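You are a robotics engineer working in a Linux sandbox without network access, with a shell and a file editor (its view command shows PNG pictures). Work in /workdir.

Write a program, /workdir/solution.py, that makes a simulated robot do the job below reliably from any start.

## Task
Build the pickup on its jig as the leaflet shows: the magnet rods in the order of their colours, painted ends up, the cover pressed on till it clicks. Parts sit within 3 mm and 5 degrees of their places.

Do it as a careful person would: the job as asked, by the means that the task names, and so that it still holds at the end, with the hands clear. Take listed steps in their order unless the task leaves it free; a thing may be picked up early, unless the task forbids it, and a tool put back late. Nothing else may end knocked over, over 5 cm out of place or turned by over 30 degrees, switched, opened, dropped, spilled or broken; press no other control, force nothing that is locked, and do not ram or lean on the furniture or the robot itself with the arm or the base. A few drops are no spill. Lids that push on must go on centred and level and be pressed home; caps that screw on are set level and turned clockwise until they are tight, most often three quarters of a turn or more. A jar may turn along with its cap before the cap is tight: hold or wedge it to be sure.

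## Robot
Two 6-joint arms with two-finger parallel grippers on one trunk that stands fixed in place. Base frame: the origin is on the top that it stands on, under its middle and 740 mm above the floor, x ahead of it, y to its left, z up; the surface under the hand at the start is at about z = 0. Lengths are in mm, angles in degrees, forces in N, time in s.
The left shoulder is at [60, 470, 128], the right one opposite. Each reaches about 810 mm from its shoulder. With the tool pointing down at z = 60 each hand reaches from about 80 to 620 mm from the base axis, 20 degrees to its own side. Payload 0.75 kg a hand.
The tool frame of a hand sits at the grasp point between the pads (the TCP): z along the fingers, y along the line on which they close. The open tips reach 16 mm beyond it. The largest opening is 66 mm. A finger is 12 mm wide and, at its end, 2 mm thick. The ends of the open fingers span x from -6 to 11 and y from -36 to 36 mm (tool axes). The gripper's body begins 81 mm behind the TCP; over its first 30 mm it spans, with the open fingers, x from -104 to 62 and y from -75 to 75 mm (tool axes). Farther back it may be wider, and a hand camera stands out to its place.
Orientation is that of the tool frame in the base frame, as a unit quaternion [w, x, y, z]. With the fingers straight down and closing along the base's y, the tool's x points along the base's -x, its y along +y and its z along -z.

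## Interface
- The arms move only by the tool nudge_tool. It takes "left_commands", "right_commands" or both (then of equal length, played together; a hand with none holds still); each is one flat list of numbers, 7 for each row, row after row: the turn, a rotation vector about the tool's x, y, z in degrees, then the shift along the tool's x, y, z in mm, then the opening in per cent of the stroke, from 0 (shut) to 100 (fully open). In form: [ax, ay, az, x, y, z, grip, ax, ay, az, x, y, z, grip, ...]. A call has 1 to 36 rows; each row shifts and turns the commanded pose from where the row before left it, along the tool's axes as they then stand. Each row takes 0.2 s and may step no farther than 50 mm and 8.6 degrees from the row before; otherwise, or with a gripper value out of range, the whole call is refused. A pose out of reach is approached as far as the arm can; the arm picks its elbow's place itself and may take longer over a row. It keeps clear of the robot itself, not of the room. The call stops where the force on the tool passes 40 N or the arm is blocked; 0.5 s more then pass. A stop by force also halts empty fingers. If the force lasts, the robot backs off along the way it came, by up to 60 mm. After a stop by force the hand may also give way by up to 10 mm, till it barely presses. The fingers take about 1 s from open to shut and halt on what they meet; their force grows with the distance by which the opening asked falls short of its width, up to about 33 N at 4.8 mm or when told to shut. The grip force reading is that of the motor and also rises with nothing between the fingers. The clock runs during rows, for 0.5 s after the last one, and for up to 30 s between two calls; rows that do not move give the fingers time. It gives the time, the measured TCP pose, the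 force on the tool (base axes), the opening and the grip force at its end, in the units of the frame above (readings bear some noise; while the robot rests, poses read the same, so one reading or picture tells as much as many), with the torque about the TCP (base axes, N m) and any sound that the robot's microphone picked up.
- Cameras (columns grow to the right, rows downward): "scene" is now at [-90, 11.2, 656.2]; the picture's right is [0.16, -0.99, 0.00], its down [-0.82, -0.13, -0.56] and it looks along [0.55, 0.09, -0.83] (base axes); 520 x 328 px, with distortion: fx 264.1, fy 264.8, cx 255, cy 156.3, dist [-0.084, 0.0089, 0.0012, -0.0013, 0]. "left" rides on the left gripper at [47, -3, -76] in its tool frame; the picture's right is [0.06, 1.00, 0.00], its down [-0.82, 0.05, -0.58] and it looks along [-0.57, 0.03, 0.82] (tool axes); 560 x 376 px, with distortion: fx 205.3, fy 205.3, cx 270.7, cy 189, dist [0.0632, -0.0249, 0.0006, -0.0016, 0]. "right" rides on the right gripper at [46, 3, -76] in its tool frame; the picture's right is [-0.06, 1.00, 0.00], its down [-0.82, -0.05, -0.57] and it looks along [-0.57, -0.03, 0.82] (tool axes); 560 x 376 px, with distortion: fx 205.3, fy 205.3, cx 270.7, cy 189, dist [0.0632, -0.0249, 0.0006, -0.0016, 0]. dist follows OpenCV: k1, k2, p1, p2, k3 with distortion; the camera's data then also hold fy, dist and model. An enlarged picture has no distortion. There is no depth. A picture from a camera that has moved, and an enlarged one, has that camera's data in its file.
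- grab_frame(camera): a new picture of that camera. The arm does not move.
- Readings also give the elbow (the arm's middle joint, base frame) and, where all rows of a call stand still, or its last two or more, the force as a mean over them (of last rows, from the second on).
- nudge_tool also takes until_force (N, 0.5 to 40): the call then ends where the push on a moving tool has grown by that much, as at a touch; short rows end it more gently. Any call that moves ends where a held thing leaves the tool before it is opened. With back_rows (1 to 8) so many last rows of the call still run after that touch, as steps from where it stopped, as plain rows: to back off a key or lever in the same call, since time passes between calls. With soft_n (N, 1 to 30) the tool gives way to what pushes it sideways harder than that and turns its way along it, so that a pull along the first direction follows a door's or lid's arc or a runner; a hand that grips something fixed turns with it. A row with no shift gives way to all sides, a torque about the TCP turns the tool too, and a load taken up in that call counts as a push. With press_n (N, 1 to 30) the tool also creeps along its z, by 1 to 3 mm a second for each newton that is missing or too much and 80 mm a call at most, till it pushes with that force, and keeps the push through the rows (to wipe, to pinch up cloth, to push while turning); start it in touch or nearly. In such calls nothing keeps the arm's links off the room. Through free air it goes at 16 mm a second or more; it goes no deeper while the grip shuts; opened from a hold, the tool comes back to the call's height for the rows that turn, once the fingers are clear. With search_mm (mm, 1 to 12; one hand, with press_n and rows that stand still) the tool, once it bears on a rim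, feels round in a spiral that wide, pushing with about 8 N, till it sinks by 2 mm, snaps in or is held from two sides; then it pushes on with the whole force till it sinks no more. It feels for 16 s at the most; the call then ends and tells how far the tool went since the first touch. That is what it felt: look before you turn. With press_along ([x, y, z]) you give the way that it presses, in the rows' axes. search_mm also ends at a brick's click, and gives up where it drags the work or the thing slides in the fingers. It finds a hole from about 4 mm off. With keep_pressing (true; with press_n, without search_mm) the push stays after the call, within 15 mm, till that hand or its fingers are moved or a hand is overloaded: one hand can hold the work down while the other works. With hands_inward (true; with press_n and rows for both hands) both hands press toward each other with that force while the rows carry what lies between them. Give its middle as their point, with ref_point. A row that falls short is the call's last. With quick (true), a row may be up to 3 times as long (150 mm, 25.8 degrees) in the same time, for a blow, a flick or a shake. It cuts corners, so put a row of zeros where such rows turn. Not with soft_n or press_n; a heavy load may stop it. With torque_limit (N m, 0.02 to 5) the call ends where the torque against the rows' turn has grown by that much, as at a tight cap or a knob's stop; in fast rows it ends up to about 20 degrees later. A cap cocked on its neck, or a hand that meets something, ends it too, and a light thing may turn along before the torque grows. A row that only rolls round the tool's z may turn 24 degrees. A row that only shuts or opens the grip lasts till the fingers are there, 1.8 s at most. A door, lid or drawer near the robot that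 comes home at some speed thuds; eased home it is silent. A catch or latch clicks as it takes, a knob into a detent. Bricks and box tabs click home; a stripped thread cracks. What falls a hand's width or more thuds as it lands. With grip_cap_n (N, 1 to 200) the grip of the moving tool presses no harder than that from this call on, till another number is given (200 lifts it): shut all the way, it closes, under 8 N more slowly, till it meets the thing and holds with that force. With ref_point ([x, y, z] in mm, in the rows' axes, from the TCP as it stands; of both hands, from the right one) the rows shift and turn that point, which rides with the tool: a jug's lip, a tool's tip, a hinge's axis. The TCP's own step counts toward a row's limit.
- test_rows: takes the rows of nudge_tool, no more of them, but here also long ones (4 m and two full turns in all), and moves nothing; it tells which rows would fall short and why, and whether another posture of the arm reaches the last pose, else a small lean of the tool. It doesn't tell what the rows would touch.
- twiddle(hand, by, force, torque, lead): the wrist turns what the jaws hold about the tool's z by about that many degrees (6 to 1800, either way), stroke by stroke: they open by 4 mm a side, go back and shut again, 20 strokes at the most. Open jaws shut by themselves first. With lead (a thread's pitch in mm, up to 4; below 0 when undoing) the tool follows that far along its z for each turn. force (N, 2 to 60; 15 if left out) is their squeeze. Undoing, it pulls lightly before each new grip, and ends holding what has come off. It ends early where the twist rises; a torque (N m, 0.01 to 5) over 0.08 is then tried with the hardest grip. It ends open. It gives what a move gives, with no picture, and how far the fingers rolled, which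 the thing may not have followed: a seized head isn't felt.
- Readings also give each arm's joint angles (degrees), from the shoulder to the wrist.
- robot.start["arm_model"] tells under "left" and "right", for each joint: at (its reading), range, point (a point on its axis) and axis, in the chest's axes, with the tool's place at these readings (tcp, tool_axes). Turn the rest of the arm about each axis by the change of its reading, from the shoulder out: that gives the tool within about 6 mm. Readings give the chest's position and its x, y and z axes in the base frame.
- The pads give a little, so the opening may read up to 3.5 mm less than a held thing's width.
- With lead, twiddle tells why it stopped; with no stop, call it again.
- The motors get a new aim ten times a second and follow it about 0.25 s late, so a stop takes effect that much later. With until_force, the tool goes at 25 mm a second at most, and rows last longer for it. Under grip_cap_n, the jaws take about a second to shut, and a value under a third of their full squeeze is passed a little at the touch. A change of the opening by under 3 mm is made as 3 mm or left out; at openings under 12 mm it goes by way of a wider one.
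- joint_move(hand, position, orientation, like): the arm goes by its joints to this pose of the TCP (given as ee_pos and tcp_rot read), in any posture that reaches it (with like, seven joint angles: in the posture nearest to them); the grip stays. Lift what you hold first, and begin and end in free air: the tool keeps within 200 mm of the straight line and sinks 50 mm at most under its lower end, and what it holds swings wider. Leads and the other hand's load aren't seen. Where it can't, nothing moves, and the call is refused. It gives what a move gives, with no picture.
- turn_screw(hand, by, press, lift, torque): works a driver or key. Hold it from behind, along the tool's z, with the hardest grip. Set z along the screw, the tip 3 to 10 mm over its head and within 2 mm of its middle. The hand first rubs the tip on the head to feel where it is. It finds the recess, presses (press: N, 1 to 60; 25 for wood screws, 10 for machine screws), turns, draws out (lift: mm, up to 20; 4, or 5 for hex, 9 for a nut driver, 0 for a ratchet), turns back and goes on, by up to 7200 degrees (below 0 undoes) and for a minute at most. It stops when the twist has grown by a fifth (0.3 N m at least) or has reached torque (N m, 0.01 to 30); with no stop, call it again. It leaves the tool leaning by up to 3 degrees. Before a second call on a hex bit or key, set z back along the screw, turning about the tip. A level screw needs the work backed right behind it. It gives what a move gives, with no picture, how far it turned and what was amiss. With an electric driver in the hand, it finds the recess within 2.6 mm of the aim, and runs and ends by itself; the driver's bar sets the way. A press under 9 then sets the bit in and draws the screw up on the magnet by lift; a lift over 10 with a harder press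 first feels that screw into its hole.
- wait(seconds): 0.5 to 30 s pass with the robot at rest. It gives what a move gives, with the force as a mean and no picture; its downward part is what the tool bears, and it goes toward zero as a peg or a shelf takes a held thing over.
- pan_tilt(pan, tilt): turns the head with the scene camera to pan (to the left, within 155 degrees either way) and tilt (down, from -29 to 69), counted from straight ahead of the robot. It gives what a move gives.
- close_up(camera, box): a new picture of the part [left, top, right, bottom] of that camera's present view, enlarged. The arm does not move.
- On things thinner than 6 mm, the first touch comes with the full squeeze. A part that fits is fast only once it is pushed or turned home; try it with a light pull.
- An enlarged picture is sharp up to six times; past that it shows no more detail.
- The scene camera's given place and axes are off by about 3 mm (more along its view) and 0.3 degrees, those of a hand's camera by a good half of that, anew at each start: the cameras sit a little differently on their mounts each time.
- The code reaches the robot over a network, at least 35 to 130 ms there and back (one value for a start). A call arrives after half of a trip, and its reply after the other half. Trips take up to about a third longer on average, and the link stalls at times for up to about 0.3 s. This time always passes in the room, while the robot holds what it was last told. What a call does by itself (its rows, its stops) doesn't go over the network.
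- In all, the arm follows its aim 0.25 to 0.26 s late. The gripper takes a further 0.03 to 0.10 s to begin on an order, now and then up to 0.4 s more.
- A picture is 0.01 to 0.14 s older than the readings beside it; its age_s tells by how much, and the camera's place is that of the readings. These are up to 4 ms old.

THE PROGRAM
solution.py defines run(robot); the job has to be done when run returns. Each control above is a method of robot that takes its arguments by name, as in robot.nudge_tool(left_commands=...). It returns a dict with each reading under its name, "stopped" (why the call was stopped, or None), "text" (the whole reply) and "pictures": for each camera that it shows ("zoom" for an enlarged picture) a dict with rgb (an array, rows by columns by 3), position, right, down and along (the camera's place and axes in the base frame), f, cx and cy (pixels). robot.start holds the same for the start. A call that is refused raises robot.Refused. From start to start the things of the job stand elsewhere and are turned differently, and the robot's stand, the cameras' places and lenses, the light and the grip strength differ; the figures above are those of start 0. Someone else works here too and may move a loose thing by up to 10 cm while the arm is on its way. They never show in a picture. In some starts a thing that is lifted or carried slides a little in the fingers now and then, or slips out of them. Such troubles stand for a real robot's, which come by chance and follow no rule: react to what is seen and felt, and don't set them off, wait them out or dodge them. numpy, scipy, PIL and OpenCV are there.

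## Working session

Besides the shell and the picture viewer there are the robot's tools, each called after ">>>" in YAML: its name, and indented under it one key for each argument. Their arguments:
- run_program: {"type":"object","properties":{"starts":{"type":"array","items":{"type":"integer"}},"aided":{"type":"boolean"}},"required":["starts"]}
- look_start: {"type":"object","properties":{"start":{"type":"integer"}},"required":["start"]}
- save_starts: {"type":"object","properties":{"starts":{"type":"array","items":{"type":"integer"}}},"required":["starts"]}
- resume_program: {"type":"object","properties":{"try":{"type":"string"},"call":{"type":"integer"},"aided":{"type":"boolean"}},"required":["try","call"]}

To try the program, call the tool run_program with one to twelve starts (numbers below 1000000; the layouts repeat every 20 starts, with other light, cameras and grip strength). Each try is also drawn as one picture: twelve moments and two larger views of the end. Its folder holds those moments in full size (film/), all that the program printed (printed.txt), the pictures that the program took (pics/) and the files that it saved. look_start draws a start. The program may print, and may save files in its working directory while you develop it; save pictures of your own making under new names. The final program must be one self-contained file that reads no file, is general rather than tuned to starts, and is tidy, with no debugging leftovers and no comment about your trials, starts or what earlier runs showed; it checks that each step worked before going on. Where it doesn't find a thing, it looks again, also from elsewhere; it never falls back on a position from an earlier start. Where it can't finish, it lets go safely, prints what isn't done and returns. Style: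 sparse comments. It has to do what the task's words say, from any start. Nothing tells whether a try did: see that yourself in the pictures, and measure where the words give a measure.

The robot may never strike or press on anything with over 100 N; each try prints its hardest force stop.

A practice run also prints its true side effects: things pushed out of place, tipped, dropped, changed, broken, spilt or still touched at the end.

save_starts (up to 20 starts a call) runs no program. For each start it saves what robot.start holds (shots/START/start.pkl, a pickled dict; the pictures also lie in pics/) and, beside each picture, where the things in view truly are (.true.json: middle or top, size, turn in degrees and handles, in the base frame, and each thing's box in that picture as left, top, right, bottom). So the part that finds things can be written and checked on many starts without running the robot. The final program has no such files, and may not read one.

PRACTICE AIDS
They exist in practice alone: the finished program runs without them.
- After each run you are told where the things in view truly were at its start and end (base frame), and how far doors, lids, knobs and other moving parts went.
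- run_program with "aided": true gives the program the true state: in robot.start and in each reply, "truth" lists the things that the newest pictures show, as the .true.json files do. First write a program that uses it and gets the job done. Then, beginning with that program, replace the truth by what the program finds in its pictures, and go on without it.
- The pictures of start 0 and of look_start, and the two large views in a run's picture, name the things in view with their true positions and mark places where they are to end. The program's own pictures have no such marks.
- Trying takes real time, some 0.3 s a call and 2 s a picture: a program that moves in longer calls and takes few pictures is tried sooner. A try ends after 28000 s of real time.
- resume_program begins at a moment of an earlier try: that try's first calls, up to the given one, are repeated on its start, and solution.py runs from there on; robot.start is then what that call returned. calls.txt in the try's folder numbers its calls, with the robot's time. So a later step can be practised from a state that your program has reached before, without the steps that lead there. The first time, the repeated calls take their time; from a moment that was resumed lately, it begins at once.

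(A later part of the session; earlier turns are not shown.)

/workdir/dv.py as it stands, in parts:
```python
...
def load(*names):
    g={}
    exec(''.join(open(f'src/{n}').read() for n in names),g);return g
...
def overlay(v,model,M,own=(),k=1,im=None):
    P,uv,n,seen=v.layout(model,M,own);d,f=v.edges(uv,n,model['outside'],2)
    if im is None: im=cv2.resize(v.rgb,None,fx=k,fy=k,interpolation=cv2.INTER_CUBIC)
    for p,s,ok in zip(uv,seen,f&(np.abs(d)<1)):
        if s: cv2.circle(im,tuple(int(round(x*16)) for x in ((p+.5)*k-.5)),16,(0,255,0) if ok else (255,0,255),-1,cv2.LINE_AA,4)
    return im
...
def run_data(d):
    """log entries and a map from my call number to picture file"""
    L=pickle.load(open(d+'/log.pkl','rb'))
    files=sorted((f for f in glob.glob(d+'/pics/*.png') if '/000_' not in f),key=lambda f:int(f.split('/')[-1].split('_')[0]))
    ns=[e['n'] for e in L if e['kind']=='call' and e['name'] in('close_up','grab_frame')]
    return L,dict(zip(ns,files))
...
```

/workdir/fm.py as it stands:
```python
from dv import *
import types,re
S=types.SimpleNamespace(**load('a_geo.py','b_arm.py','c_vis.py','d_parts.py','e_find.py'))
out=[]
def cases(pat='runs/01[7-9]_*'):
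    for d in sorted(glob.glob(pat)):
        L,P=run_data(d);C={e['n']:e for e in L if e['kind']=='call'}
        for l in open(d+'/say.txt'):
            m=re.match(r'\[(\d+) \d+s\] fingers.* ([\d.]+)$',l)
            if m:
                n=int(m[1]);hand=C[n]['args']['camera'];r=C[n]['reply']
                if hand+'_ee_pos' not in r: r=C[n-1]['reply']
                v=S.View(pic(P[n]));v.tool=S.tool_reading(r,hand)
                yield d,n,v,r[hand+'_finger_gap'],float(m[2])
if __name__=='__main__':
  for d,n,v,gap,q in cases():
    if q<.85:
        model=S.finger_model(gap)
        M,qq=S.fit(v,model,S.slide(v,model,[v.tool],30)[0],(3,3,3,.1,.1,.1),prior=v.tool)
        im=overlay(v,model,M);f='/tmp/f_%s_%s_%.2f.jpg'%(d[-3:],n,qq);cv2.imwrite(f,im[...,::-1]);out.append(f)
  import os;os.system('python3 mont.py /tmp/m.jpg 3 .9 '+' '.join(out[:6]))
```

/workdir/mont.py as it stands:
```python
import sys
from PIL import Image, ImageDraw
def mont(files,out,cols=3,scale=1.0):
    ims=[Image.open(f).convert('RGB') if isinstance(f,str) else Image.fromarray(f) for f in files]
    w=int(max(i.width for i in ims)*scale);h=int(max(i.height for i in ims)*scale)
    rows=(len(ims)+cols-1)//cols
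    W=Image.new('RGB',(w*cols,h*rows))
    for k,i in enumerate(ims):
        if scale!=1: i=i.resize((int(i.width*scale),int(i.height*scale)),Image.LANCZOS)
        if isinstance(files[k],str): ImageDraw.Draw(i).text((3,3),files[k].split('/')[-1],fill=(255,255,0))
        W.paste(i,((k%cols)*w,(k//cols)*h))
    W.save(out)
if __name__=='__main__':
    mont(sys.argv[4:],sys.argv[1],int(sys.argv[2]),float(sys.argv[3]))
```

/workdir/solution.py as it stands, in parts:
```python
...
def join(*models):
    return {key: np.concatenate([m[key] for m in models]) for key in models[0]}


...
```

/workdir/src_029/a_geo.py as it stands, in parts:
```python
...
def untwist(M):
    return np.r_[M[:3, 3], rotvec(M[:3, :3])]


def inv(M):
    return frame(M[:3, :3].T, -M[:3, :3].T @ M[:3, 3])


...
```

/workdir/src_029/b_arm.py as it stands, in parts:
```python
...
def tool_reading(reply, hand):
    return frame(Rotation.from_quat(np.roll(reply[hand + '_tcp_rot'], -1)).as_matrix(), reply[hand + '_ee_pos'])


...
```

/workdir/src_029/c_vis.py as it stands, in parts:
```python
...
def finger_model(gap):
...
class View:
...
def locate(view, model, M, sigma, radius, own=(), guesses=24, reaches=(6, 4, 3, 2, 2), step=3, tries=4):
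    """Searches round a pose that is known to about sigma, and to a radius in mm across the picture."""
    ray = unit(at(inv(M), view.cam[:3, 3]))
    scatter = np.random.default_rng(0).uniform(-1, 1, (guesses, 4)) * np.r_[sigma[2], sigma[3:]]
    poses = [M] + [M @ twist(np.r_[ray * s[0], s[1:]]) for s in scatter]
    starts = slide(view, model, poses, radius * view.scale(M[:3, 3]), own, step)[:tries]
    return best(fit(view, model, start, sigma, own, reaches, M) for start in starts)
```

View /tmp/m2.png

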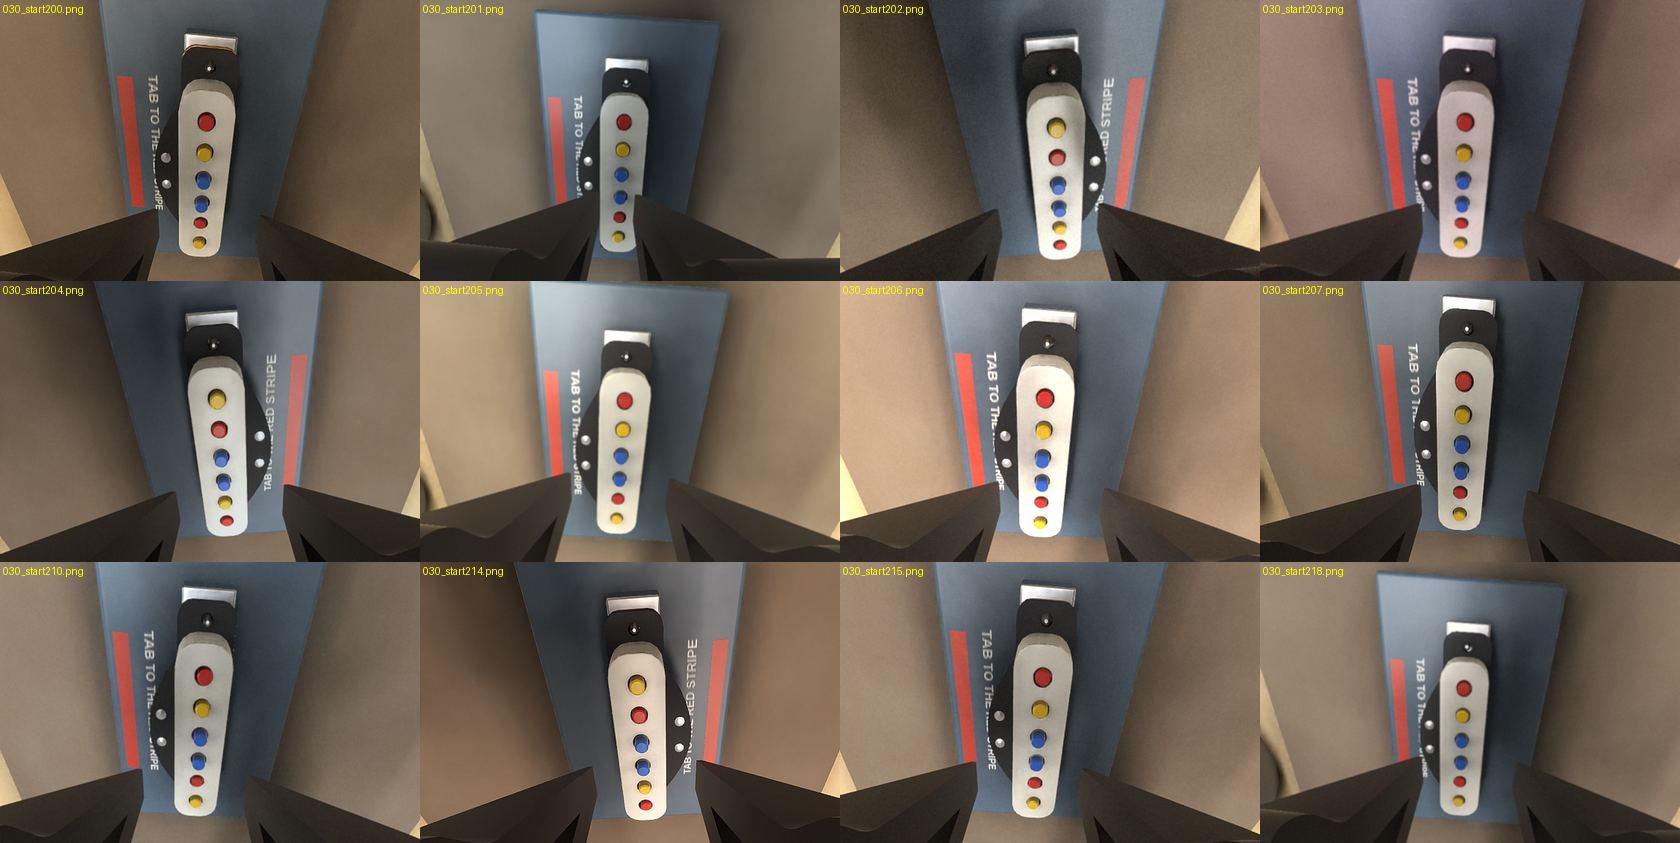

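>>> run_program:
  starts: [208,209,211,212,213,216,217,219,31427,58265,77310,902714]

```text
start 208: the program ran to its end; ended at 468 s after 311 calls; force stops 0; side effects: none; picture: runs/031_start208/film.png
truly, at the start (base frame, mm): copper base plate middle [230.0, 160.0, 19.0], turned -90.0 degrees; wound bobbin middle [377.0, -73.0, 17.0], turned -42.0 degrees; short magnet rod middle [397.0, -206.0, 18.0], turned 1.0 degrees; medium magnet rod middle [188.0, 78.0, 19.0], turned -125.0 degrees; long magnet rod middle [300.0, -130.0, 20.0], turned -90.0 degrees; short magnet rod middle [280.0, -163.0, 18.0], turned -77.0 degrees; medium magnet rod middle [320.0, -200.0, 19.0], turned 78.0 degrees; white pickup cover middle [407.0, 92.0, 16.0], turned 95.0 degrees; pickup jig middle [275.0, -10.0, 26.0], turned -90.0 degrees; brown parts board middle [295.0, -10.0, 9.0], turned -90.0 degrees; pickup leaflet middle [559.0, -38.0, 133.0], turned -87.0 degrees
truly, at the end (base frame, mm): copper base plate middle [275.0, -11.0, 36.0], turned -90.0 degrees; wound bobbin middle [270.0, -11.0, 45.0], turned -90.0 degrees; short magnet rod middle [275.0, -27.0, 46.0], turned 89.0 degrees; medium magnet rod middle [275.0, -37.0, 47.0], turned 142.0 degrees; long magnet rod middle [275.0, -6.0, 48.0], turned 16.0 degrees; long magnet rod middle [275.0, -16.0, 48.0], turned -18.0 degrees; short magnet rod middle [275.0, 15.0, 46.0], turned 12.0 degrees; medium magnet rod middle [275.0, 5.0, 47.0], turned 70.0 degrees; white pickup cover middle [275.0, -11.0, 47.0], turned -90.0 degrees; pickup jig middle [275.0, -11.0, 26.0], turned -90.0 degrees; brown parts board middle [295.0, -10.0, 9.0], turned -90.0 degrees; pickup leaflet middle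 [559.0, -38.0, 133.0], turned -87.0 degrees

start 209: the program ran to its end; ended at 423 s after 286 calls; force stops 0; side effects: none; picture: runs/031_start209/film.png
truly, at the start (base frame, mm): copper base plate middle [230.0, 210.0, 19.0], turned -90.0 degrees; wound bobbin middle [374.0, -45.0, 17.0], turned -157.0 degrees; short magnet rod middle [360.0, 54.0, 18.0], turned -80.0 degrees; long magnet rod middle [240.0, -176.0, 20.0], turned -90.0 degrees; long magnet rod middle [300.0, -80.0, 20.0], turned -90.0 degrees; short magnet rod middle [219.0, -105.0, 18.0], turned 71.0 degrees; white pickup cover middle [295.0, 148.0, 16.0], turned -148.0 degrees; pickup jig middle [275.0, 40.0, 26.0], turned -90.0 degrees; pickup leaflet middle [544.0, -8.0, 133.0], turned -90.0 degrees; brown parts board middle [295.0, 40.0, 9.0], turned -90.0 degrees
truly, at the end (base frame, mm): copper base plate middle [275.0, 39.0, 36.0], turned 90.0 degrees; wound bobbin middle [270.0, 39.0, 45.0], turned -90.0 degrees; short magnet rod middle [275.0, 23.0, 46.0], turned -41.0 degrees; medium magnet rod middle [275.0, 13.0, 47.0], turned 166.0 degrees; long magnet rod middle [275.0, 44.0, 48.0], turned -121.0 degrees; long magnet rod middle [275.0, 34.0, 48.0], turned -29.0 degrees; short magnet rod middle [275.0, 65.0, 46.0], turned 150.0 degrees; medium magnet rod middle [275.0, 54.0, 47.0], turned -167.0 degrees; white pickup cover middle [275.0, 39.0, 47.0], turned -90.0 degrees; pickup jig middle [275.0, 39.0, 26.0], turned -90.0 degrees; brown parts board middle [295.0, 40.0, 9.0], turned -90.0 degrees; pickup leaflet middle [544.0, -8.0, 133.0], turned -90.0 degrees

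start 211: the program ran to its end; ended at 408 s after 284 calls; force stops 0; side effects: none; picture: runs/031_start211/film.png
truly, at the start (base frame, mm): copper base plate middle [180.0, 110.0, 19.0], turned -90.0 degrees; wound bobbin middle [350.0, -59.0, 17.0], turned -107.0 degrees; long magnet rod middle [190.0, -276.0, 20.0], turned -90.0 degrees; long magnet rod middle [250.0, -180.0, 20.0], turned -90.0 degrees; short magnet rod middle [167.0, -59.0, 18.0], turned -23.0 degrees; medium magnet rod middle [275.0, -245.0, 19.0], turned -56.0 degrees; white pickup cover middle [326.0, -157.0, 16.0], turned -147.0 degrees; pickup jig middle [225.0, -60.0, 26.0], turned -90.0 degrees; brown parts board middle [245.0, -60.0, 9.0], turned -90.0 degrees; pickup leaflet middle [507.0, -21.0, 133.0], turned -88.0 degrees
truly, at the end (base frame, mm): copper base plate middle [225.0, -59.0, 36.0], turned -90.0 degrees; wound bobbin middle [220.0, -59.0, 45.0], turned -90.0 degrees; short magnet rod middle [225.0, -75.0, 46.0], turned 138.0 degrees; medium magnet rod middle [225.0, -85.0, 47.0], turned -88.0 degrees; long magnet rod middle [225.0, -54.0, 48.0], turned 14.0 degrees; long magnet rod middle [225.0, -64.0, 48.0], turned -122.0 degrees; short magnet rod middle [225.0, -33.0, 46.0], turned 64.0 degrees; medium magnet rod middle [225.0, -44.0, 47.0], turned -65.0 degrees; white pickup cover middle [225.0, -59.0, 47.0], turned -90.0 degrees; pickup jig middle [225.0, -60.0, 26.0], turned -90.0 degrees; brown parts board middle [245.0, -60.0, 9.0], turned -90.0 degrees; pickup leaflet middle [507.0, -21.0, 133.0], turned -88.0 degrees

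start 212: the program ran to its end; ended at 497 s after 416 calls; force stops 0; side effects: none; picture: runs/031_start212/film.png
truly, at the start (base frame, mm): copper base plate middle [130.0, 160.0, 19.0], turned -90.0 degrees; wound bobbin middle [301.0, 49.0, 17.0], turned -152.0 degrees; short magnet rod middle [250.0, -232.0, 18.0], turned -71.0 degrees; medium magnet rod middle [180.0, -95.0, 19.0], turned 110.0 degrees; long magnet rod middle [200.0, -130.0, 20.0], turned -90.0 degrees; white pickup cover middle [295.0, 131.0, 16.0], turned 127.0 degrees; pickup leaflet middle [464.0, -2.0, 133.0], turned -89.0 degrees; pickup jig middle [175.0, -10.0, 26.0], turned -90.0 degrees; brown parts board middle [195.0, -10.0, 9.0], turned -90.0 degrees
truly, at the end (base frame, mm): copper base plate middle [175.0, -11.0, 36.0], turned -90.0 degrees; wound bobbin middle [170.0, -11.0, 45.0], turned -90.0 degrees; short magnet rod middle [175.0, 15.0, 46.0], turned -105.0 degrees; medium magnet rod middle [175.0, -37.0, 47.0], turned 68.0 degrees; long magnet rod middle [175.0, -6.0, 48.0], turned 0.0 degrees; long magnet rod middle [175.0, -16.0, 48.0], turned -15.0 degrees; short magnet rod middle [175.0, -26.0, 46.0], turned 104.0 degrees; medium magnet rod middle [175.0, 5.0, 47.0], turned 167.0 degrees; white pickup cover middle [175.0, -11.0, 47.0], turned 90.0 degrees; pickup leaflet middle [464.0, -2.0, 133.0], turned -89.0 degrees; pickup jig middle [175.0, -11.0, 26.0], turned -90.0 degrees; brown parts board middle [195.0, -10.0, 9.0], turned -90.0 degrees

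start 213: the program ran to its end; ended at 408 s after 280 calls; force stops 0; side effects: none; picture: runs/031_start213/film.png
truly, at the start (base frame, mm): copper base plate middle [130.0, 160.0, 19.0], turned -90.0 degrees; wound bobbin middle [195.0, 160.0, 17.0], turned -90.0 degrees; short magnet rod middle [295.0, -44.0, 18.0], turned -101.0 degrees; white pickup cover middle [289.0, 111.0, 16.0], turned -60.0 degrees; pickup leaflet middle [452.0, -131.0, 133.0], turned -91.0 degrees; brown parts board middle [195.0, -10.0, 9.0], turned -90.0 degrees; pickup jig middle [175.0, -10.0, 26.0], turned -90.0 degrees
truly, at the end (base frame, mm): copper base plate middle [175.0, -11.0, 36.0], turned -90.0 degrees; wound bobbin middle [170.0, -11.0, 45.0], turned -90.0 degrees; short magnet rod middle [175.0, -27.0, 46.0], turned -142.0 degrees; medium magnet rod middle [175.0, -37.0, 47.0], turned -170.0 degrees; long magnet rod middle [175.0, -6.0, 48.0], turned 2.0 degrees; long magnet rod middle [175.0, -16.0, 48.0], turned -120.0 degrees; short magnet rod middle [175.0, 15.0, 46.0], turned 126.0 degrees; medium magnet rod middle [175.0, 5.0, 47.0], turned -165.0 degrees; white pickup cover middle [175.0, -11.0, 47.0], turned -89.0 degrees; pickup leaflet middle [452.0, -131.0, 133.0], turned -91.0 degrees; pickup jig middle [175.0, -11.0, 26.0], turned -90.0 degrees; brown parts board middle [195.0, -10.0, 9.0], turned -90.0 degrees

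start 216: the program ran to its end; ended at 428 s after 285 calls; force stops 0; side effects: none; picture: runs/031_start216/film.png
truly, at the start (base frame, mm): copper base plate middle [180.0, 160.0, 19.0], turned -90.0 degrees; wound bobbin middle [320.0, 1.0, 17.0], turned 94.0 degrees; short magnet rod middle [322.0, -77.0, 18.0], turned 125.0 degrees; long magnet rod middle [250.0, -130.0, 20.0], turned -90.0 degrees; short magnet rod middle [205.0, -120.0, 18.0], turned 11.0 degrees; white pickup cover middle [341.0, 213.0, 16.0], turned -124.0 degrees; pickup leaflet middle [497.0, -39.0, 133.0], turned -92.0 degrees; pickup jig middle [225.0, -10.0, 26.0], turned -90.0 degrees; brown parts board middle [245.0, -10.0, 9.0], turned -90.0 degrees
truly, at the end (base frame, mm): copper base plate middle [225.0, -11.0, 36.0], turned -90.0 degrees; wound bobbin middle [220.0, -11.0, 45.0], turned -90.0 degrees; short magnet rod middle [225.0, -26.0, 46.0], turned 156.0 degrees; medium magnet rod middle [225.0, -37.0, 47.0], turned 60.0 degrees; long magnet rod middle [225.0, -6.0, 48.0], turned -135.0 degrees; long magnet rod middle [225.0, -16.0, 48.0], turned -14.0 degrees; short magnet rod middle [225.0, 15.0, 46.0], turned -10.0 degrees; medium magnet rod middle [225.0, 5.0, 47.0], turned -8.0 degrees; white pickup cover middle [226.0, -11.0, 47.0], turned 90.0 degrees; pickup leaflet middle [497.0, -39.0, 133.0], turned -92.0 degrees; pickup jig middle [225.0, -11.0, 26.0], turned -90.0 degrees; brown parts board middle [245.0, -10.0, 9.0], turned -90.0 degrees

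start 217: the program ran to its end; ended at 432 s after 284 calls; force stops 0; side effects: none; picture: runs/031_start217/film.png
truly, at the start (base frame, mm): copper base plate middle [230.0, 210.0, 19.0], turned -90.0 degrees; wound bobbin middle [399.0, -75.0, 17.0], turned -21.0 degrees; short magnet rod middle [410.0, 59.0, 18.0], turned -140.0 degrees; long magnet rod middle [240.0, -176.0, 20.0], turned -90.0 degrees; long magnet rod middle [300.0, -80.0, 20.0], turned -90.0 degrees; short magnet rod middle [211.0, -120.0, 18.0], turned -122.0 degrees; white pickup cover middle [388.0, 152.0, 16.0], turned 32.0 degrees; pickup jig middle [275.0, 40.0, 26.0], turned -90.0 degrees; brown parts board middle [295.0, 40.0, 9.0], turned -90.0 degrees; pickup leaflet middle [560.0, 40.0, 133.0], turned -90.0 degrees
truly, at the end (base frame, mm): copper base plate middle [275.0, 39.0, 36.0], turned 90.0 degrees; wound bobbin middle [270.0, 39.0, 45.0], turned -90.0 degrees; short magnet rod middle [276.0, 24.0, 46.0], turned 159.0 degrees; medium magnet rod middle [275.0, 13.0, 47.0], turned 70.0 degrees; long magnet rod middle [276.0, 45.0, 48.0], turned -128.0 degrees; long magnet rod middle [276.0, 34.0, 48.0], turned -78.0 degrees; short magnet rod middle [276.0, 65.0, 46.0], turned -141.0 degrees; medium magnet rod middle [276.0, 55.0, 47.0], turned -96.0 degrees; white pickup cover middle [276.0, 39.0, 47.0], turned 90.0 degrees; pickup jig middle [275.0, 40.0, 26.0], turned -90.0 degrees; brown parts board middle [295.0, 40.0, 9.0], turned -90.0 degrees; pickup leaflet middle [560.0, 40.0, 133.0], turned -90.0 degrees

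start 219: the program ran to its end; ended at 425 s after 286 calls; force stops 0; side effects: none; picture: runs/031_start219/film.png
truly, at the start (base frame, mm): copper base plate middle [130.0, 160.0, 19.0], turned -90.0 degrees; wound bobbin middle [261.0, 46.0, 17.0], turned -89.0 degrees; short magnet rod middle [241.0, -127.0, 18.0], turned 51.0 degrees; white pickup cover middle [256.0, -63.0, 16.0], turned 66.0 degrees; pickup leaflet middle [454.0, 27.0, 133.0], turned -88.0 degrees; brown parts board middle [195.0, -10.0, 9.0], turned -90.0 degrees; pickup jig middle [175.0, -10.0, 26.0], turned -90.0 degrees
truly, at the end (base frame, mm): copper base plate middle [176.0, -9.0, 36.0], turned -90.0 degrees; wound bobbin middle [170.0, -9.0, 45.0], turned -90.0 degrees; short magnet rod middle [176.0, -24.0, 46.0], turned 16.0 degrees; medium magnet rod middle [176.0, -35.0, 47.0], turned 86.0 degrees; long magnet rod middle [175.0, -4.0, 48.0], turned 2.0 degrees; long magnet rod middle [175.0, -14.0, 48.0], turned -14.0 degrees; short magnet rod middle [176.0, 17.0, 46.0], turned -69.0 degrees; medium magnet rod middle [176.0, 7.0, 47.0], turned -106.0 degrees; white pickup cover middle [176.0, -9.0, 47.0], turned 90.0 degrees; pickup leaflet middle [454.0, 27.0, 133.0], turned -88.0 degrees; brown parts board middle [195.0, -10.0, 9.0], turned -90.0 degrees; pickup jig middle [175.0, -9.0, 26.0], turned -90.0 degrees

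start 31427: the program ran to its end; ended at 427 s after 293 calls; force stops 0; side effects: none; picture: runs/031_start31427/film.png
truly, at the start (base frame, mm): copper base plate middle [130.0, 210.0, 19.0], turned -90.0 degrees; wound bobbin middle [315.0, 6.0, 17.0], turned -61.0 degrees; short magnet rod middle [278.0, 177.0, 18.0], turned 151.0 degrees; white pickup cover middle [332.0, 258.0, 14.0], turned -106.0 degrees; pickup leaflet middle [460.0, 40.0, 133.0], turned -90.0 degrees; pickup jig middle [175.0, 40.0, 26.0], turned -90.0 degrees
truly, at the end (base frame, mm): copper base plate middle [175.0, 40.0, 36.0], turned -90.0 degrees; wound bobbin middle [170.0, 39.0, 45.0], turned -90.0 degrees; short magnet rod middle [175.0, 65.0, 46.0], turned -180.0 degrees; medium magnet rod middle [175.0, 13.0, 47.0], turned -121.0 degrees; long magnet rod middle [175.0, 44.0, 48.0], turned -1.0 degrees; long magnet rod middle [175.0, 34.0, 48.0], turned -40.0 degrees; short magnet rod middle [175.0, 23.0, 46.0], turned 21.0 degrees; medium magnet rod middle [175.0, 55.0, 47.0], turned -163.0 degrees; white pickup cover middle [175.0, 39.0, 47.0], turned 90.0 degrees; pickup leaflet middle [460.0, 40.0, 133.0], turned -90.0 degrees; pickup jig middle [175.0, 39.0, 26.0], turned -90.0 degrees; brown parts board middle [195.0, 40.0, 9.0], turned -90.0 degrees

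start 58265: the program ran to its end; ended at 437 s after 291 calls; force stops 0; side effects: none; picture: runs/031_start58265/film.png
truly, at the start (base frame, mm): copper base plate middle [130.0, 210.0, 19.0], turned -90.0 degrees; wound bobbin middle [202.0, 204.0, 17.0], turned -130.0 degrees; short magnet rod middle [271.0, 82.0, 18.0], turned 147.0 degrees; medium magnet rod middle [283.0, -225.0, 19.0], turned -37.0 degrees; long magnet rod middle [200.0, -80.0, 20.0], turned -90.0 degrees; short magnet rod middle [256.0, -253.0, 9.0], turned 140.0 degrees; white pickup cover middle [285.0, 255.0, 16.0], turned 132.0 degrees; pickup leaflet middle [450.0, 97.0, 133.0], turned -88.0 degrees; brown parts board middle [195.0, 40.0, 9.0], turned -90.0 degrees; pickup jig middle [175.0, 40.0, 26.0], turned -90.0 degrees
truly, at the end (base frame, mm): copper base plate middle [175.0, 39.0, 36.0], turned -90.0 degrees; wound bobbin middle [170.0, 39.0, 45.0], turned -90.0 degrees; short magnet rod middle [175.0, 24.0, 46.0], turned 75.0 degrees; medium magnet rod middle [175.0, 55.0, 47.0], turned 75.0 degrees; long magnet rod middle [175.0, 44.0, 48.0], turned -150.0 degrees; long magnet rod middle [175.0, 34.0, 48.0], turned -29.0 degrees; short magnet rod middle [175.0, 65.0, 46.0], turned 112.0 degrees; medium magnet rod middle [175.0, 13.0, 47.0], turned 160.0 degrees; white pickup cover middle [175.0, 39.0, 47.0], turned 90.0 degrees; pickup leaflet middle [450.0, 97.0, 133.0], turned -88.0 degrees; pickup jig middle [175.0, 40.0, 26.0], turned -90.0 degrees; brown parts board middle [195.0, 40.0, 9.0], turned -90.0 degrees

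start 77310: the program ran to its end; ended at 443 s after 292 calls; force stops 0; side effects: none; picture: runs/031_start77310/film.png
truly, at the start (base frame, mm): copper base plate middle [180.0, 210.0, 19.0], turned -90.0 degrees; wound bobbin middle [322.0, 139.0, 17.0], turned 120.0 degrees; medium magnet rod middle [162.0, -72.0, 19.0], turned -109.0 degrees; long magnet rod middle [190.0, -176.0, 20.0], turned -90.0 degrees; long magnet rod middle [250.0, -80.0, 20.0], turned -90.0 degrees; white pickup cover middle [349.0, 257.0, 16.0], turned 174.0 degrees; pickup leaflet middle [515.0, 31.0, 133.0], turned -89.0 degrees; pickup jig middle [225.0, 40.0, 26.0], turned -90.0 degrees; brown parts board middle [245.0, 40.0, 9.0], turned -90.0 degrees
truly, at the end (base frame, mm): copper base plate middle [225.0, 39.0, 36.0], turned -90.0 degrees; wound bobbin middle [220.0, 39.0, 45.0], turned -90.0 degrees; short magnet rod middle [226.0, 24.0, 46.0], turned -110.0 degrees; medium magnet rod middle [226.0, 13.0, 47.0], turned -41.0 degrees; long magnet rod middle [226.0, 44.0, 48.0], turned -2.0 degrees; long magnet rod middle [225.0, 34.0, 48.0], turned -30.0 degrees; short magnet rod middle [226.0, 65.0, 46.0], turned -166.0 degrees; medium magnet rod middle [226.0, 55.0, 47.0], turned 175.0 degrees; white pickup cover middle [225.0, 39.0, 47.0], turned -90.0 degrees; pickup jig middle [225.0, 39.0, 26.0], turned -90.0 degrees; brown parts board middle [245.0, 40.0, 9.0], turned -90.0 degrees; pickup leaflet middle [515.0, 31.0, 133.0], turned -89.0 degrees

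start 902714: the program ran to its end; ended at 424 s after 284 calls; force stops 0; side effects: none; picture: runs/031_start902714/film.png
truly, at the start (base frame, mm): copper base plate middle [130.0, 210.0, 19.0], turned -90.0 degrees; wound bobbin middle [270.0, 179.0, 17.0], turned -50.0 degrees; short magnet rod middle [227.0, -44.0, 18.0], turned -29.0 degrees; medium magnet rod middle [283.0, -193.0, 19.0], turned -109.0 degrees; long magnet rod middle [200.0, -80.0, 20.0], turned -90.0 degrees; short magnet rod middle [335.0, -245.0, 9.0], turned 108.0 degrees; white pickup cover middle [281.0, -12.0, 16.0], turned -14.0 degrees; pickup leaflet middle [463.0, 70.0, 133.0], turned -89.0 degrees; pickup jig middle [175.0, 40.0, 26.0], turned -90.0 degrees; brown parts board middle [195.0, 40.0, 9.0], turned -90.0 degrees
truly, at the end (base frame, mm): copper base plate middle [175.0, 41.0, 36.0], turned -90.0 degrees; wound bobbin middle [170.0, 41.0, 45.0], turned -90.0 degrees; short magnet rod middle [175.0, 25.0, 46.0], turned 15.0 degrees; medium magnet rod middle [175.0, 15.0, 47.0], turned -20.0 degrees; long magnet rod middle [175.0, 46.0, 48.0], turned -3.0 degrees; long magnet rod middle [175.0, 36.0, 48.0], turned -34.0 degrees; short magnet rod middle [175.0, 67.0, 46.0], turned -131.0 degrees; medium magnet rod middle [175.0, 56.0, 47.0], turned 46.0 degrees; white pickup cover middle [175.0, 41.0, 47.0], turned -91.0 degrees; pickup leaflet middle [463.0, 70.0, 133.0], turned -89.0 degrees; pickup jig middle [175.0, 40.0, 26.0], turned -90.0 degrees; brown parts board middle [195.0, 40.0, 9.0], turned -90.0 degrees
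```

```bash
cd /workdir; md5sum solution.py; for d in runs/03[01]_start*; do echo $d "[$(cat $d/printed.txt)]" surveys=$(grep -c pan_tilt $d/calls.txt) $(grep pan_tilt $d/calls.txt | awk '{print $1}' | tr '\n' ' '); done; awk '{printf "%s:%s ", $1, substr($4,1,1)} END {print ""}' runs/031_start212/calls.txt | fold -w 200
```

```text
85775413e9157f1806ede4518938aa29  solution.py
runs/030_start200 [] surveys=1 3
runs/030_start201 [] surveys=1 3
runs/030_start202 [] surveys=1 3
runs/030_start203 [] surveys=1 3
runs/030_start204 [] surveys=1 3
runs/030_start205 [] surveys=1 3
runs/030_start206 [] surveys=1 3
runs/030_start207 [] surveys=1 3
runs/030_start210 [] surveys=2 3 65
runs/030_start214 [] surveys=1 3
runs/030_start215 [] surveys=1 3
runs/030_start218 [] surveys=1 3
runs/031_start208 [] surveys=2 3 269
runs/031_start209 [] surveys=1 3
runs/031_start211 [] surveys=1 3
runs/031_start212 [] surveys=5 3 37 71 105 139
runs/031_start213 [] surveys=1 3
runs/031_start216 [] surveys=1 3
runs/031_start217 [] surveys=1 3
runs/031_start219 [] surveys=1 3
runs/031_start31427 [] surveys=1 3
runs/031_start58265 [] surveys=1 3
runs/031_start77310 [] surveys=1 3
runs/031_start902714 [] surveys=1 3
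1:j 2:j 3:p 4:g 5:c 6:c 7:c 8:c 9:c 10:c 11:c 12:c 13:c 14:c 15:c 16:c 17:c 18:n 19:c 20:c 21:n 22:c 23:c 24:n 25:c 26:c 27:n 28:c 29:c 30:n 31:c 32:c 33:n 34:c 35:c 36:n 37:p 38:g 39:c 40:c 41:c 42:c
 43:c 44:c 45:c 46:c 47:c 48:c 49:c 50:c 51:c 52:n 53:c 54:c 55:n 56:c 57:c 58:n 59:c 60:c 61:n 62:c 63:c 64:n 65:c 66:c 67:n 68:c 69:c 70:n 71:p 72:g 73:c 74:c 75:c 76:c 77:c 78:c 79:c 80:c 81:c 82:c
 83:c 84:c 85:c 86:n 87:c 88:c 89:n 90:c 91:c 92:n 93:c 94:c 95:n 96:c 97:c 98:n 99:c 100:c 101:n 102:c 103:c 104:n 105:p 106:g 107:c 108:c 109:c 110:c 111:c 112:c 113:c 114:c 115:c 116:c 117:c 118:c 
119:c 120:n 121:c 122:c 123:n 124:c 125:c 126:n 127:c 128:c 129:n 130:c 131:c 132:n 133:c 134:c 135:n 136:c 137:c 138:n 139:p 140:g 141:c 142:c 143:c 144:c 145:c 146:c 147:c 148:c 149:c 150:c 151:c 15
2:c 153:c 154:n 155:c 156:c 157:n 158:c 159:c 160:n 161:c 162:n 163:c 164:n 165:n 166:c 167:c 168:n 169:c 170:n 171:c 172:n 173:n 174:c 175:n 176:c 177:n 178:c 179:n 180:n 181:n 182:c 183:n 184:n 185:
c 186:n 187:c 188:n 189:n 190:c 191:n 192:n 193:n 194:n 195:c 196:n 197:n 198:c 199:n 200:c 201:n 202:c 203:n 204:n 205:n 206:c 207:n 208:n 209:c 210:n 211:c 212:n 213:n 214:c 215:n 216:n 217:n 218:n 
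219:c 220:n 221:n 222:n 223:c 224:n 225:c 226:n 227:n 228:c 229:n 230:n 231:n 232:c 233:n 234:n 235:c 236:n 237:c 238:n 239:c 240:n 241:n 242:n 243:n 244:c 245:c 246:n 247:n 248:c 249:n 250:c 251:n 25
2:c 253:n 254:n 255:n 256:c 257:n 258:n 259:c 260:n 261:c 262:n 263:n 264:n 265:n 266:c 267:c 268:n 269:n 270:n 271:n 272:c 273:c 274:n 275:n 276:c 277:n 278:c 279:n 280:n 281:c 282:n 283:n 284:n 285:
c 286:n 287:n 288:c 289:n 290:c 291:n 292:n 293:n 294:c 295:n 296:n 297:n 298:n 299:c 300:c 301:n 302:n 303:c 304:n 305:c 306:n 307:c 308:n 309:n 310:n 311:c 312:n 313:n 314:c 315:n 316:c 317:n 318:n 
319:c 320:n 321:n 322:n 323:n 324:c 325:c 326:n 327:n 328:c 329:n 330:c 331:n 332:c 333:n 334:n 335:n 336:c 337:n 338:n 339:c 340:n 341:c 342:n 343:n 344:n 345:n 346:n 347:c 348:n 349:n 350:n 351:n 35
2:c 353:c 354:n 355:n 356:c 357:n 358:c 359:n 360:n 361:c 362:n 363:n 364:n 365:c 366:n 367:n 368:c 369:n 370:c 371:n 372:n 373:c 374:n 375:n 376:n 377:n 378:c 379:c 380:n 381:n 382:n 383:c 384:n 385:
c 386:n 387:n 388:n 389:n 390:c 391:n 392:n 393:n 394:c 395:n 396:n 397:c 398:n 399:n 400:c 401:n 402:n 403:n 404:n 405:n 406:c 407:n 408:n 409:n 410:n 411:n 412:n 413:j 414:c 415:n 416:n 
```

View /workdir/runs/031_start212/film.png

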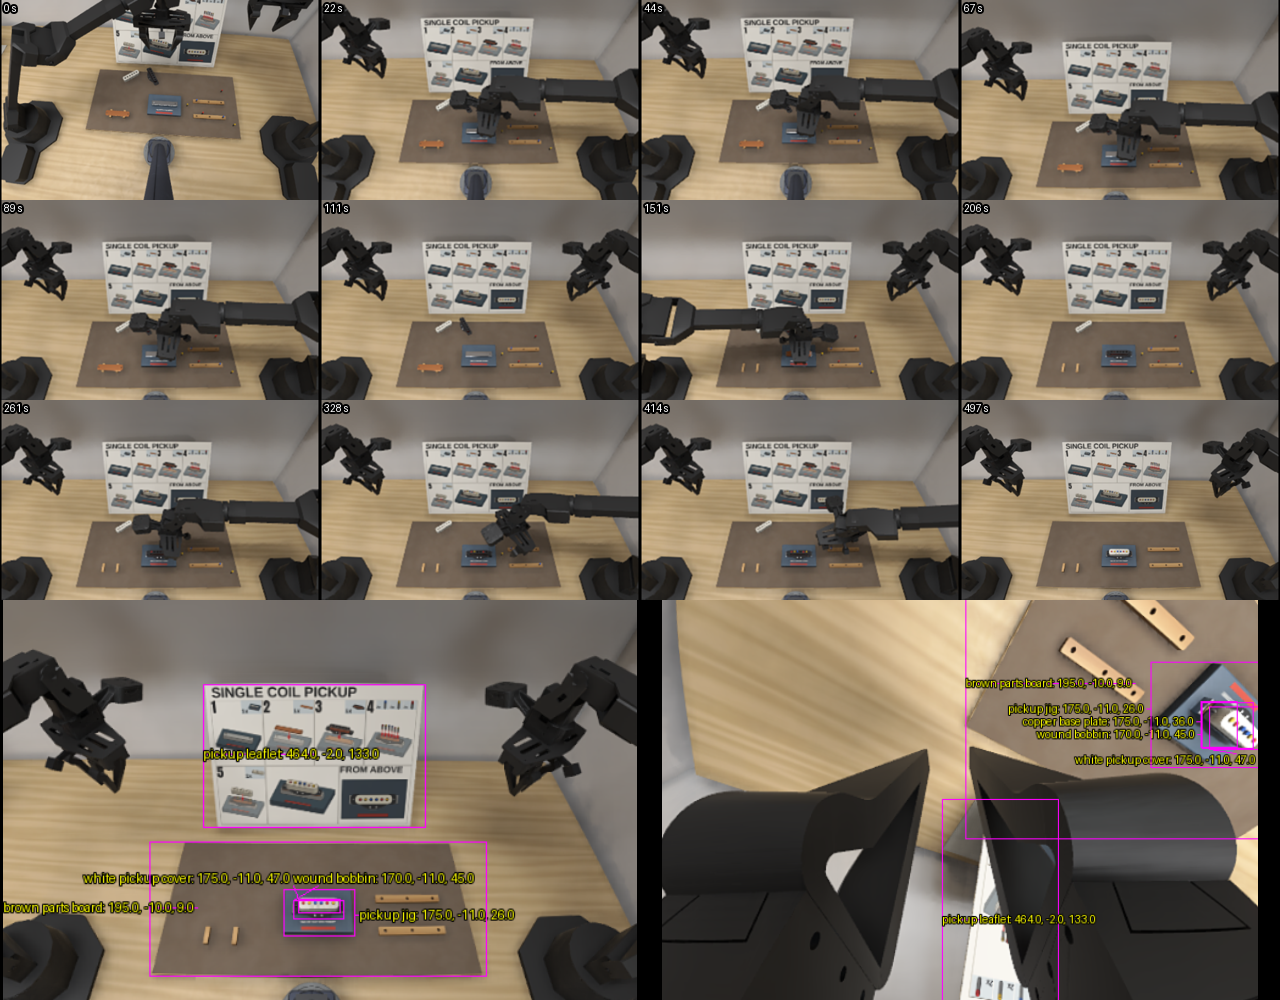

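```bash
cd /workdir && cat > fm3.py <<'E'
from dv import *
import solution as S
def pics_of(d):
    calls=[l.split() for l in open(d+'/calls.txt')]
    ns=[int(c[0]) for c in calls if c[3] in('close_up','grab_frame')]
    files=sorted((f for f in glob.glob(d+'/pics/*.png') if '/000_' not in f),key=lambda f:int(f.split('/')[-1].split('_')[0]))
    return dict(zip(ns,files))
if __name__=='__main__':
    P=pics_of('runs/031_start212')
    print([ (n,P[n].split('/')[-1]) for n in (19,20,22,25,155,156)])
    print(json.load(open(P[19].replace('.png','.json'))))
    mont('/tmp/m3.png',3,1,[P[n] for n in (19,22,25,34,155,156)]) if 0 else None
    print(' '.join(P[n] for n in (19,22,25,34,155,156)),file=open('/tmp/f','w'))
E
python3 fm3.py; python3 mont.py /tmp/m3.png 3 1 $(cat /tmp/f); grep -h "fingers \[" runs/02[56]*/say.txt | awk '{print $NF}' | sort -n | tr '\n' ' '; cat fm2.py | head -40
```

```text
[(19, '020_zoom.png'), (20, '021_zoom.png'), (22, '023_zoom.png'), (25, '027_zoom.png'), (155, '168_zoom.png'), (156, '169_zoom.png')]
{'position': [170.6, -90.0, 192.1], 'right': [-0.9984, 0.0557, 0.0047], 'down': [0.0438, 0.7259, 0.6864], 'along': [0.0348, 0.6855, -0.7272], 'f': 587.0, 'cx': 277.4, 'cy': 293.9, 'age_s': 0.034}
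0.67 0.78 0.8 0.81 0.81 0.82 0.84 0.86 0.88 0.88 0.89 0.91 0.91 0.91 0.93 0.93 0.93 0.93 0.93 0.95 0.95 0.95 0.95 0.95 0.95 0.95 0.96 0.96 0.97 0.97 0.97 0.98 0.98 0.98 0.98 0.98 0.98 0.98 0.98 0.98 0.98 0.98 0.98 1.0 1.0 1.0 1.0 1.0 from fm import *
rng=np.random.default_rng(1)
for d,n,v,gap,q in cases('runs/01[67]_*'):
    model=S.finger_model(gap);cam0=v.cam.copy();res=[]
    for k in range(6):
        v.cam=S.shift(*rng.uniform(-4,4,3)*(k>0))@cam0
        M,qq=S.locate(v,model,v.tool,(6,6,8,.1,.1,.1),10,guesses=16,reaches=(8,6,4,3,2,2))
        res.append(np.r_[(S.inv(M)@v.cam)[:3,3],qq])
    res=np.array(res);print(d[-3:],n,q,res.mean(0),np.ptp(res,axis=0))
```

View /tmp/m3.png

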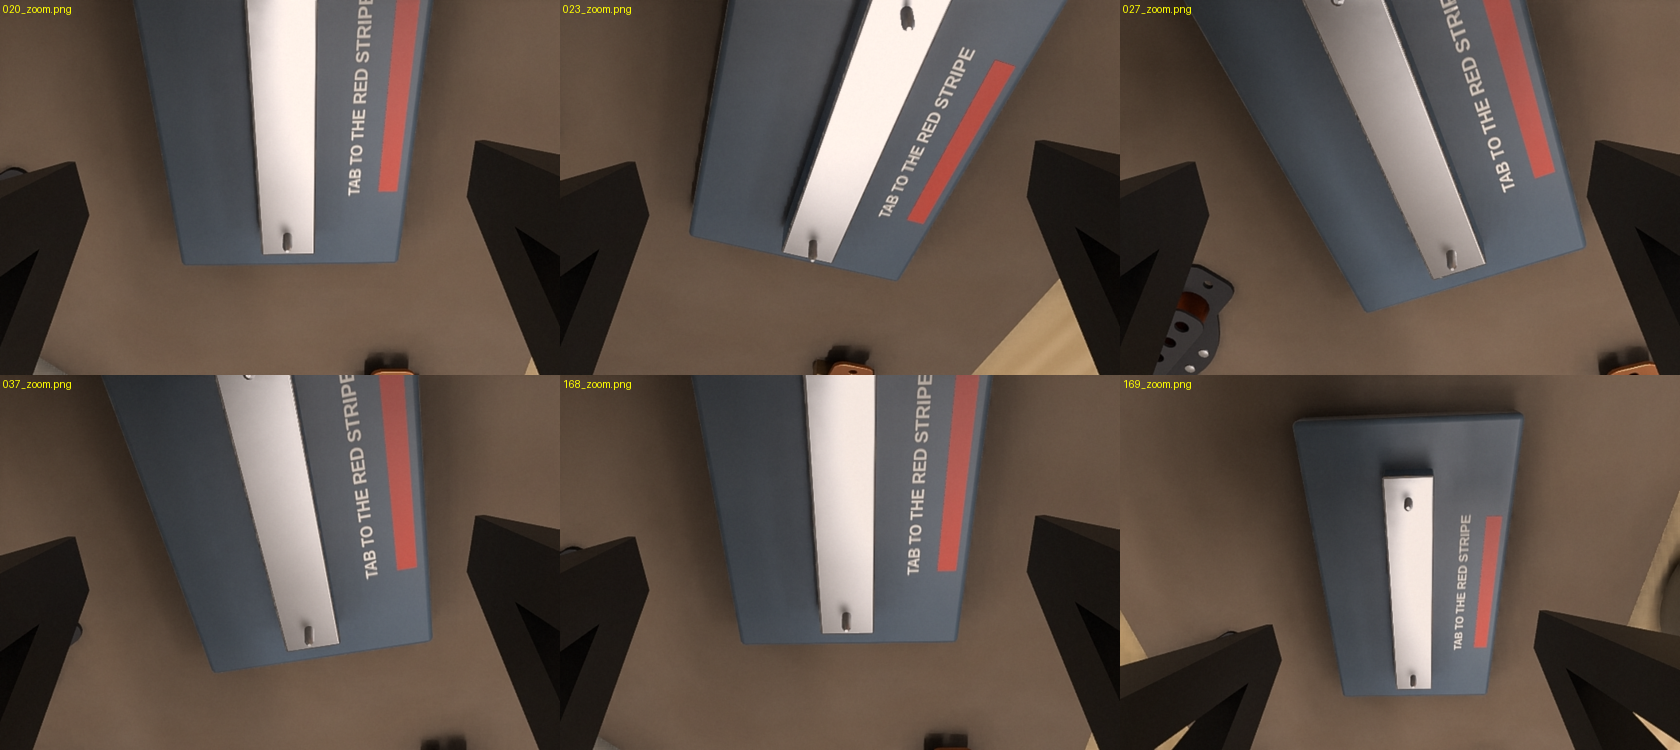

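>>> save_starts:
  starts: [212]

```text
shots/212: start.pkl, pics/000_scene.true.json, pics/000_right.true.json, pics/000_left.true.json
```

```bash
cd /workdir && cat > fm4.py <<'E'
from fm3 import *
st=pickle.load(open('shots/212/start.pkl','rb'))
P=pics_of('runs/031_start212')
mount=S.inv(S.tool_reading(st,'right'))@S.View(st['pictures']['right']).cam
print(S.untwist(mount),st['right_finger_gap'])
ims=[]
for n in (19,22,25,34,155):
    v=S.View(pic(P[n]));v.cam=mount;model=S.finger_model(st['right_finger_gap'])
    for sig,kw in (((6,6,8,.1,.1,.1),{}),((6,6,8,.1,.1,.1),dict(tries=12)),((6,6,8,1,1,1),{})):
        M,q=S.locate(v,model,np.eye(4),sig,10,reaches=(8,6,4,3,2,2),**kw)
        print(n,S.untwist(M),round(q,2))
        if n in(19,155): ims.append(overlay(v,model,M))
cv2.imwrite('/tmp/m4.png',np.vstack([np.hstack(ims[:3]),np.hstack(ims[3:])])[...,::-1])
E
python3 fm4.py;  grep -h "fingers \[" runs/02[56]*/say.txt | sed 's/.*fingers//' | sort -k8 | awk 'NR%4==0'
```

```text
[ 47.12   2.46 -76.49 -26.96 -28.57  90.22] 66.0
19 [ 1.94 -0.75 -0.06 -0.02  0.    0.01] 0.6
19 [ 1.94 -0.75 -0.06 -0.02  0.    0.01] 0.6
19 [ 1.97 -0.75  0.37 -0.49  0.02  0.16] 1.0
22 [ 1.93 -0.75 -0.05 -0.02  0.    0.01] 0.56
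22 [ 1.96 -0.76  0.99 -0.02  0.    0.01] 0.62
22 [ 1.97 -0.75  0.38 -0.48 -0.    0.17] 1.0
25 [ 1.95 -0.76  1.03 -0.02 -0.    0.01] 0.56
25 [ 1.69 -0.59  0.61 -0.02  0.01  0.01] 0.6
25 [ 1.96 -0.75  0.39 -0.48  0.07  0.17] 0.98
34 [ 1.95 -0.76  1.01 -0.02  0.    0.01] 0.58
34 [ 1.98 -0.77  0.92 -0.03 -0.    0.01] 0.61
34 [ 1.97 -0.75  0.38 -0.49  0.    0.16] 0.98
155 [ 1.69 -0.61  0.64 -0.01  0.01  0.01] 0.5
155 [ 1.69 -0.58  0.58 -0.01  0.01  0.01] 0.55
155 [ 1.97 -0.75  0.38 -0.48  0.02  0.17] 0.98
 [-0.25  1.24 -3.22  0.    0.    0.03] 1.0
 [-0.67 -1.47  1.43  0.06 -0.   -0.05] 0.97
 [-1.07 -0.73 -1.99  0.01  0.    0.01] 1.0
 [-1.47  2.1  -1.26 -0.01  0.   -0.01] 1.0
 [-1.77 -0.53  1.02 -0.04 -0.    0.06] 0.88
 [0.14 0.36 0.3  0.   0.   0.02] 0.82
 [ 2.91 -0.59 -2.03 -0.03 -0.    0.01] 0.67
 [ 3.04 -1.63 -3.67  0.04 -0.   -0.03] 0.91
 [ 2.11 -1.16 -1.24 -0.02 -0.   -0.02] 0.95
 [ 0.2   1.19  0.83  0.   -0.    0.03] 0.97
 [ 0.89 -0.62 -3.83 -0.05 -0.    0.07] 0.98
 [ 0.1  -1.    0.53  0.02  0.   -0.06] 1.0
```

```bash
cd /workdir && cat fm.py | head -30; python3 - <<'E'
import pickle
L=pickle.load(open('/workdir/runs/026_start1042/log.pkl','rb'))
for e in L[15:24]: print(e['kind'],e['n'],e.get('name'),e.get('args') if e.get('name')=='close_up' else '', list(e.get('reply',{}).keys())[:20])
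E
ls runs/030_start200/pics | head -8; cat runs/030_start200/pics/000_right.json
```

```text
from dv import *
import types,re
S=types.SimpleNamespace(**load('a_geo.py','b_arm.py','c_vis.py','d_parts.py','e_find.py'))
out=[]
def cases(pat='runs/01[7-9]_*'):
    for d in sorted(glob.glob(pat)):
        L,P=run_data(d);C={e['n']:e for e in L if e['kind']=='call'}
        for l in open(d+'/say.txt'):
            m=re.match(r'\[(\d+) \d+s\] fingers.* ([\d.]+)$',l)
            if m:
                n=int(m[1]);hand=C[n]['args']['camera'];r=C[n]['reply']
                if hand+'_ee_pos' not in r: r=C[n-1]['reply']
                v=S.View(pic(P[n]));v.tool=S.tool_reading(r,hand)
                yield d,n,v,r[hand+'_finger_gap'],float(m[2])
if __name__=='__main__':
  for d,n,v,gap,q in cases():
    if q<.85:
        model=S.finger_model(gap)
        M,qq=S.fit(v,model,S.slide(v,model,[v.tool],30)[0],(3,3,3,.1,.1,.1),prior=v.tool)
        im=overlay(v,model,M);f='/tmp/f_%s_%s_%.2f.jpg'%(d[-3:],n,qq);cv2.imwrite(f,im[...,::-1]);out.append(f)
  import os;os.system('python3 mont.py /tmp/m.jpg 3 .9 '+' '.join(out[:6]))
call 15 close_up {'camera': 'scene', 'box': [115.63424415792407, 141.93385412734924, 202.30091082459074, 196.60052079401592]} ['stopped', 'text', '5.82 times; it has an f, cx and cy of its own']
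view 15 survey_bobbin  []
call 16 close_up {'camera': 'scene', 'box': [239.68996346690886, 113.23979635110832, 326.3566301335755, 167.906463017775]} ['stopped', 'text', '5.95 times; it has an f, cx and cy of its own']
view 16 survey_cover  []
call 17 close_up {'camera': 'scene', 'box': [211.41942830505582, 66.72089969083547, 324.82506346397076, 138.25368494492025]} ['stopped', 'text', '4.50 times; it has an f, cx and cy of its own']
call 18 nudge_tool  ['stopped', 'text', 'time_s', 'left_ee_pos', 'left_tcp_rot', 'left_contact_force', 'left_wrist_torque', 'left_finger_gap', 'left_grip_force', 'left_joint angles', 'left_elbow', 'right_ee_pos', 'right_tcp_rot', 'right_contact_force', 'right_wrist_torque', 'right_finger_gap', 'right_grip_force', 'right_joint angles', 'right_elbow', "right joints allow a turn about the tool's z of"]
call 19 close_up {'camera': 'right', 'box': [172.43416329891895, 85.66083770314633, 370.3566178089179, 218.55162858843136]} ['stopped', 'text', '2.85 times; it has an f, cx and cy of its own']
call 20 close_up {'camera': 'right', 'box': [115.3588560578778, 4.879144952112711, 417.5927873826381, 207.80764169873748]} ['stopped', 'text', '1.90 times; it has an f, cx and cy of its own']
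view 20 jig_jig  []
000_left.json
000_left.png
000_right.json
000_right.png
000_scene.json
000_scene.png
004_scene.json
004_scene.png
{"position": [234.1, -67.8, 338.8], "right": [0.0534, 0.9984, -0.0203], "down": [0.8215, -0.0324, 0.5694], "along": [0.5678, -0.0471, -0.8218], "f": 205.3, "cx": 270.7, "cy": 189.0, "fy": 205.3, "dist": [0.0632, -0.0249, 0.0006, -0.0016, 0], "model": "radial", "age_s": 0.052}
```

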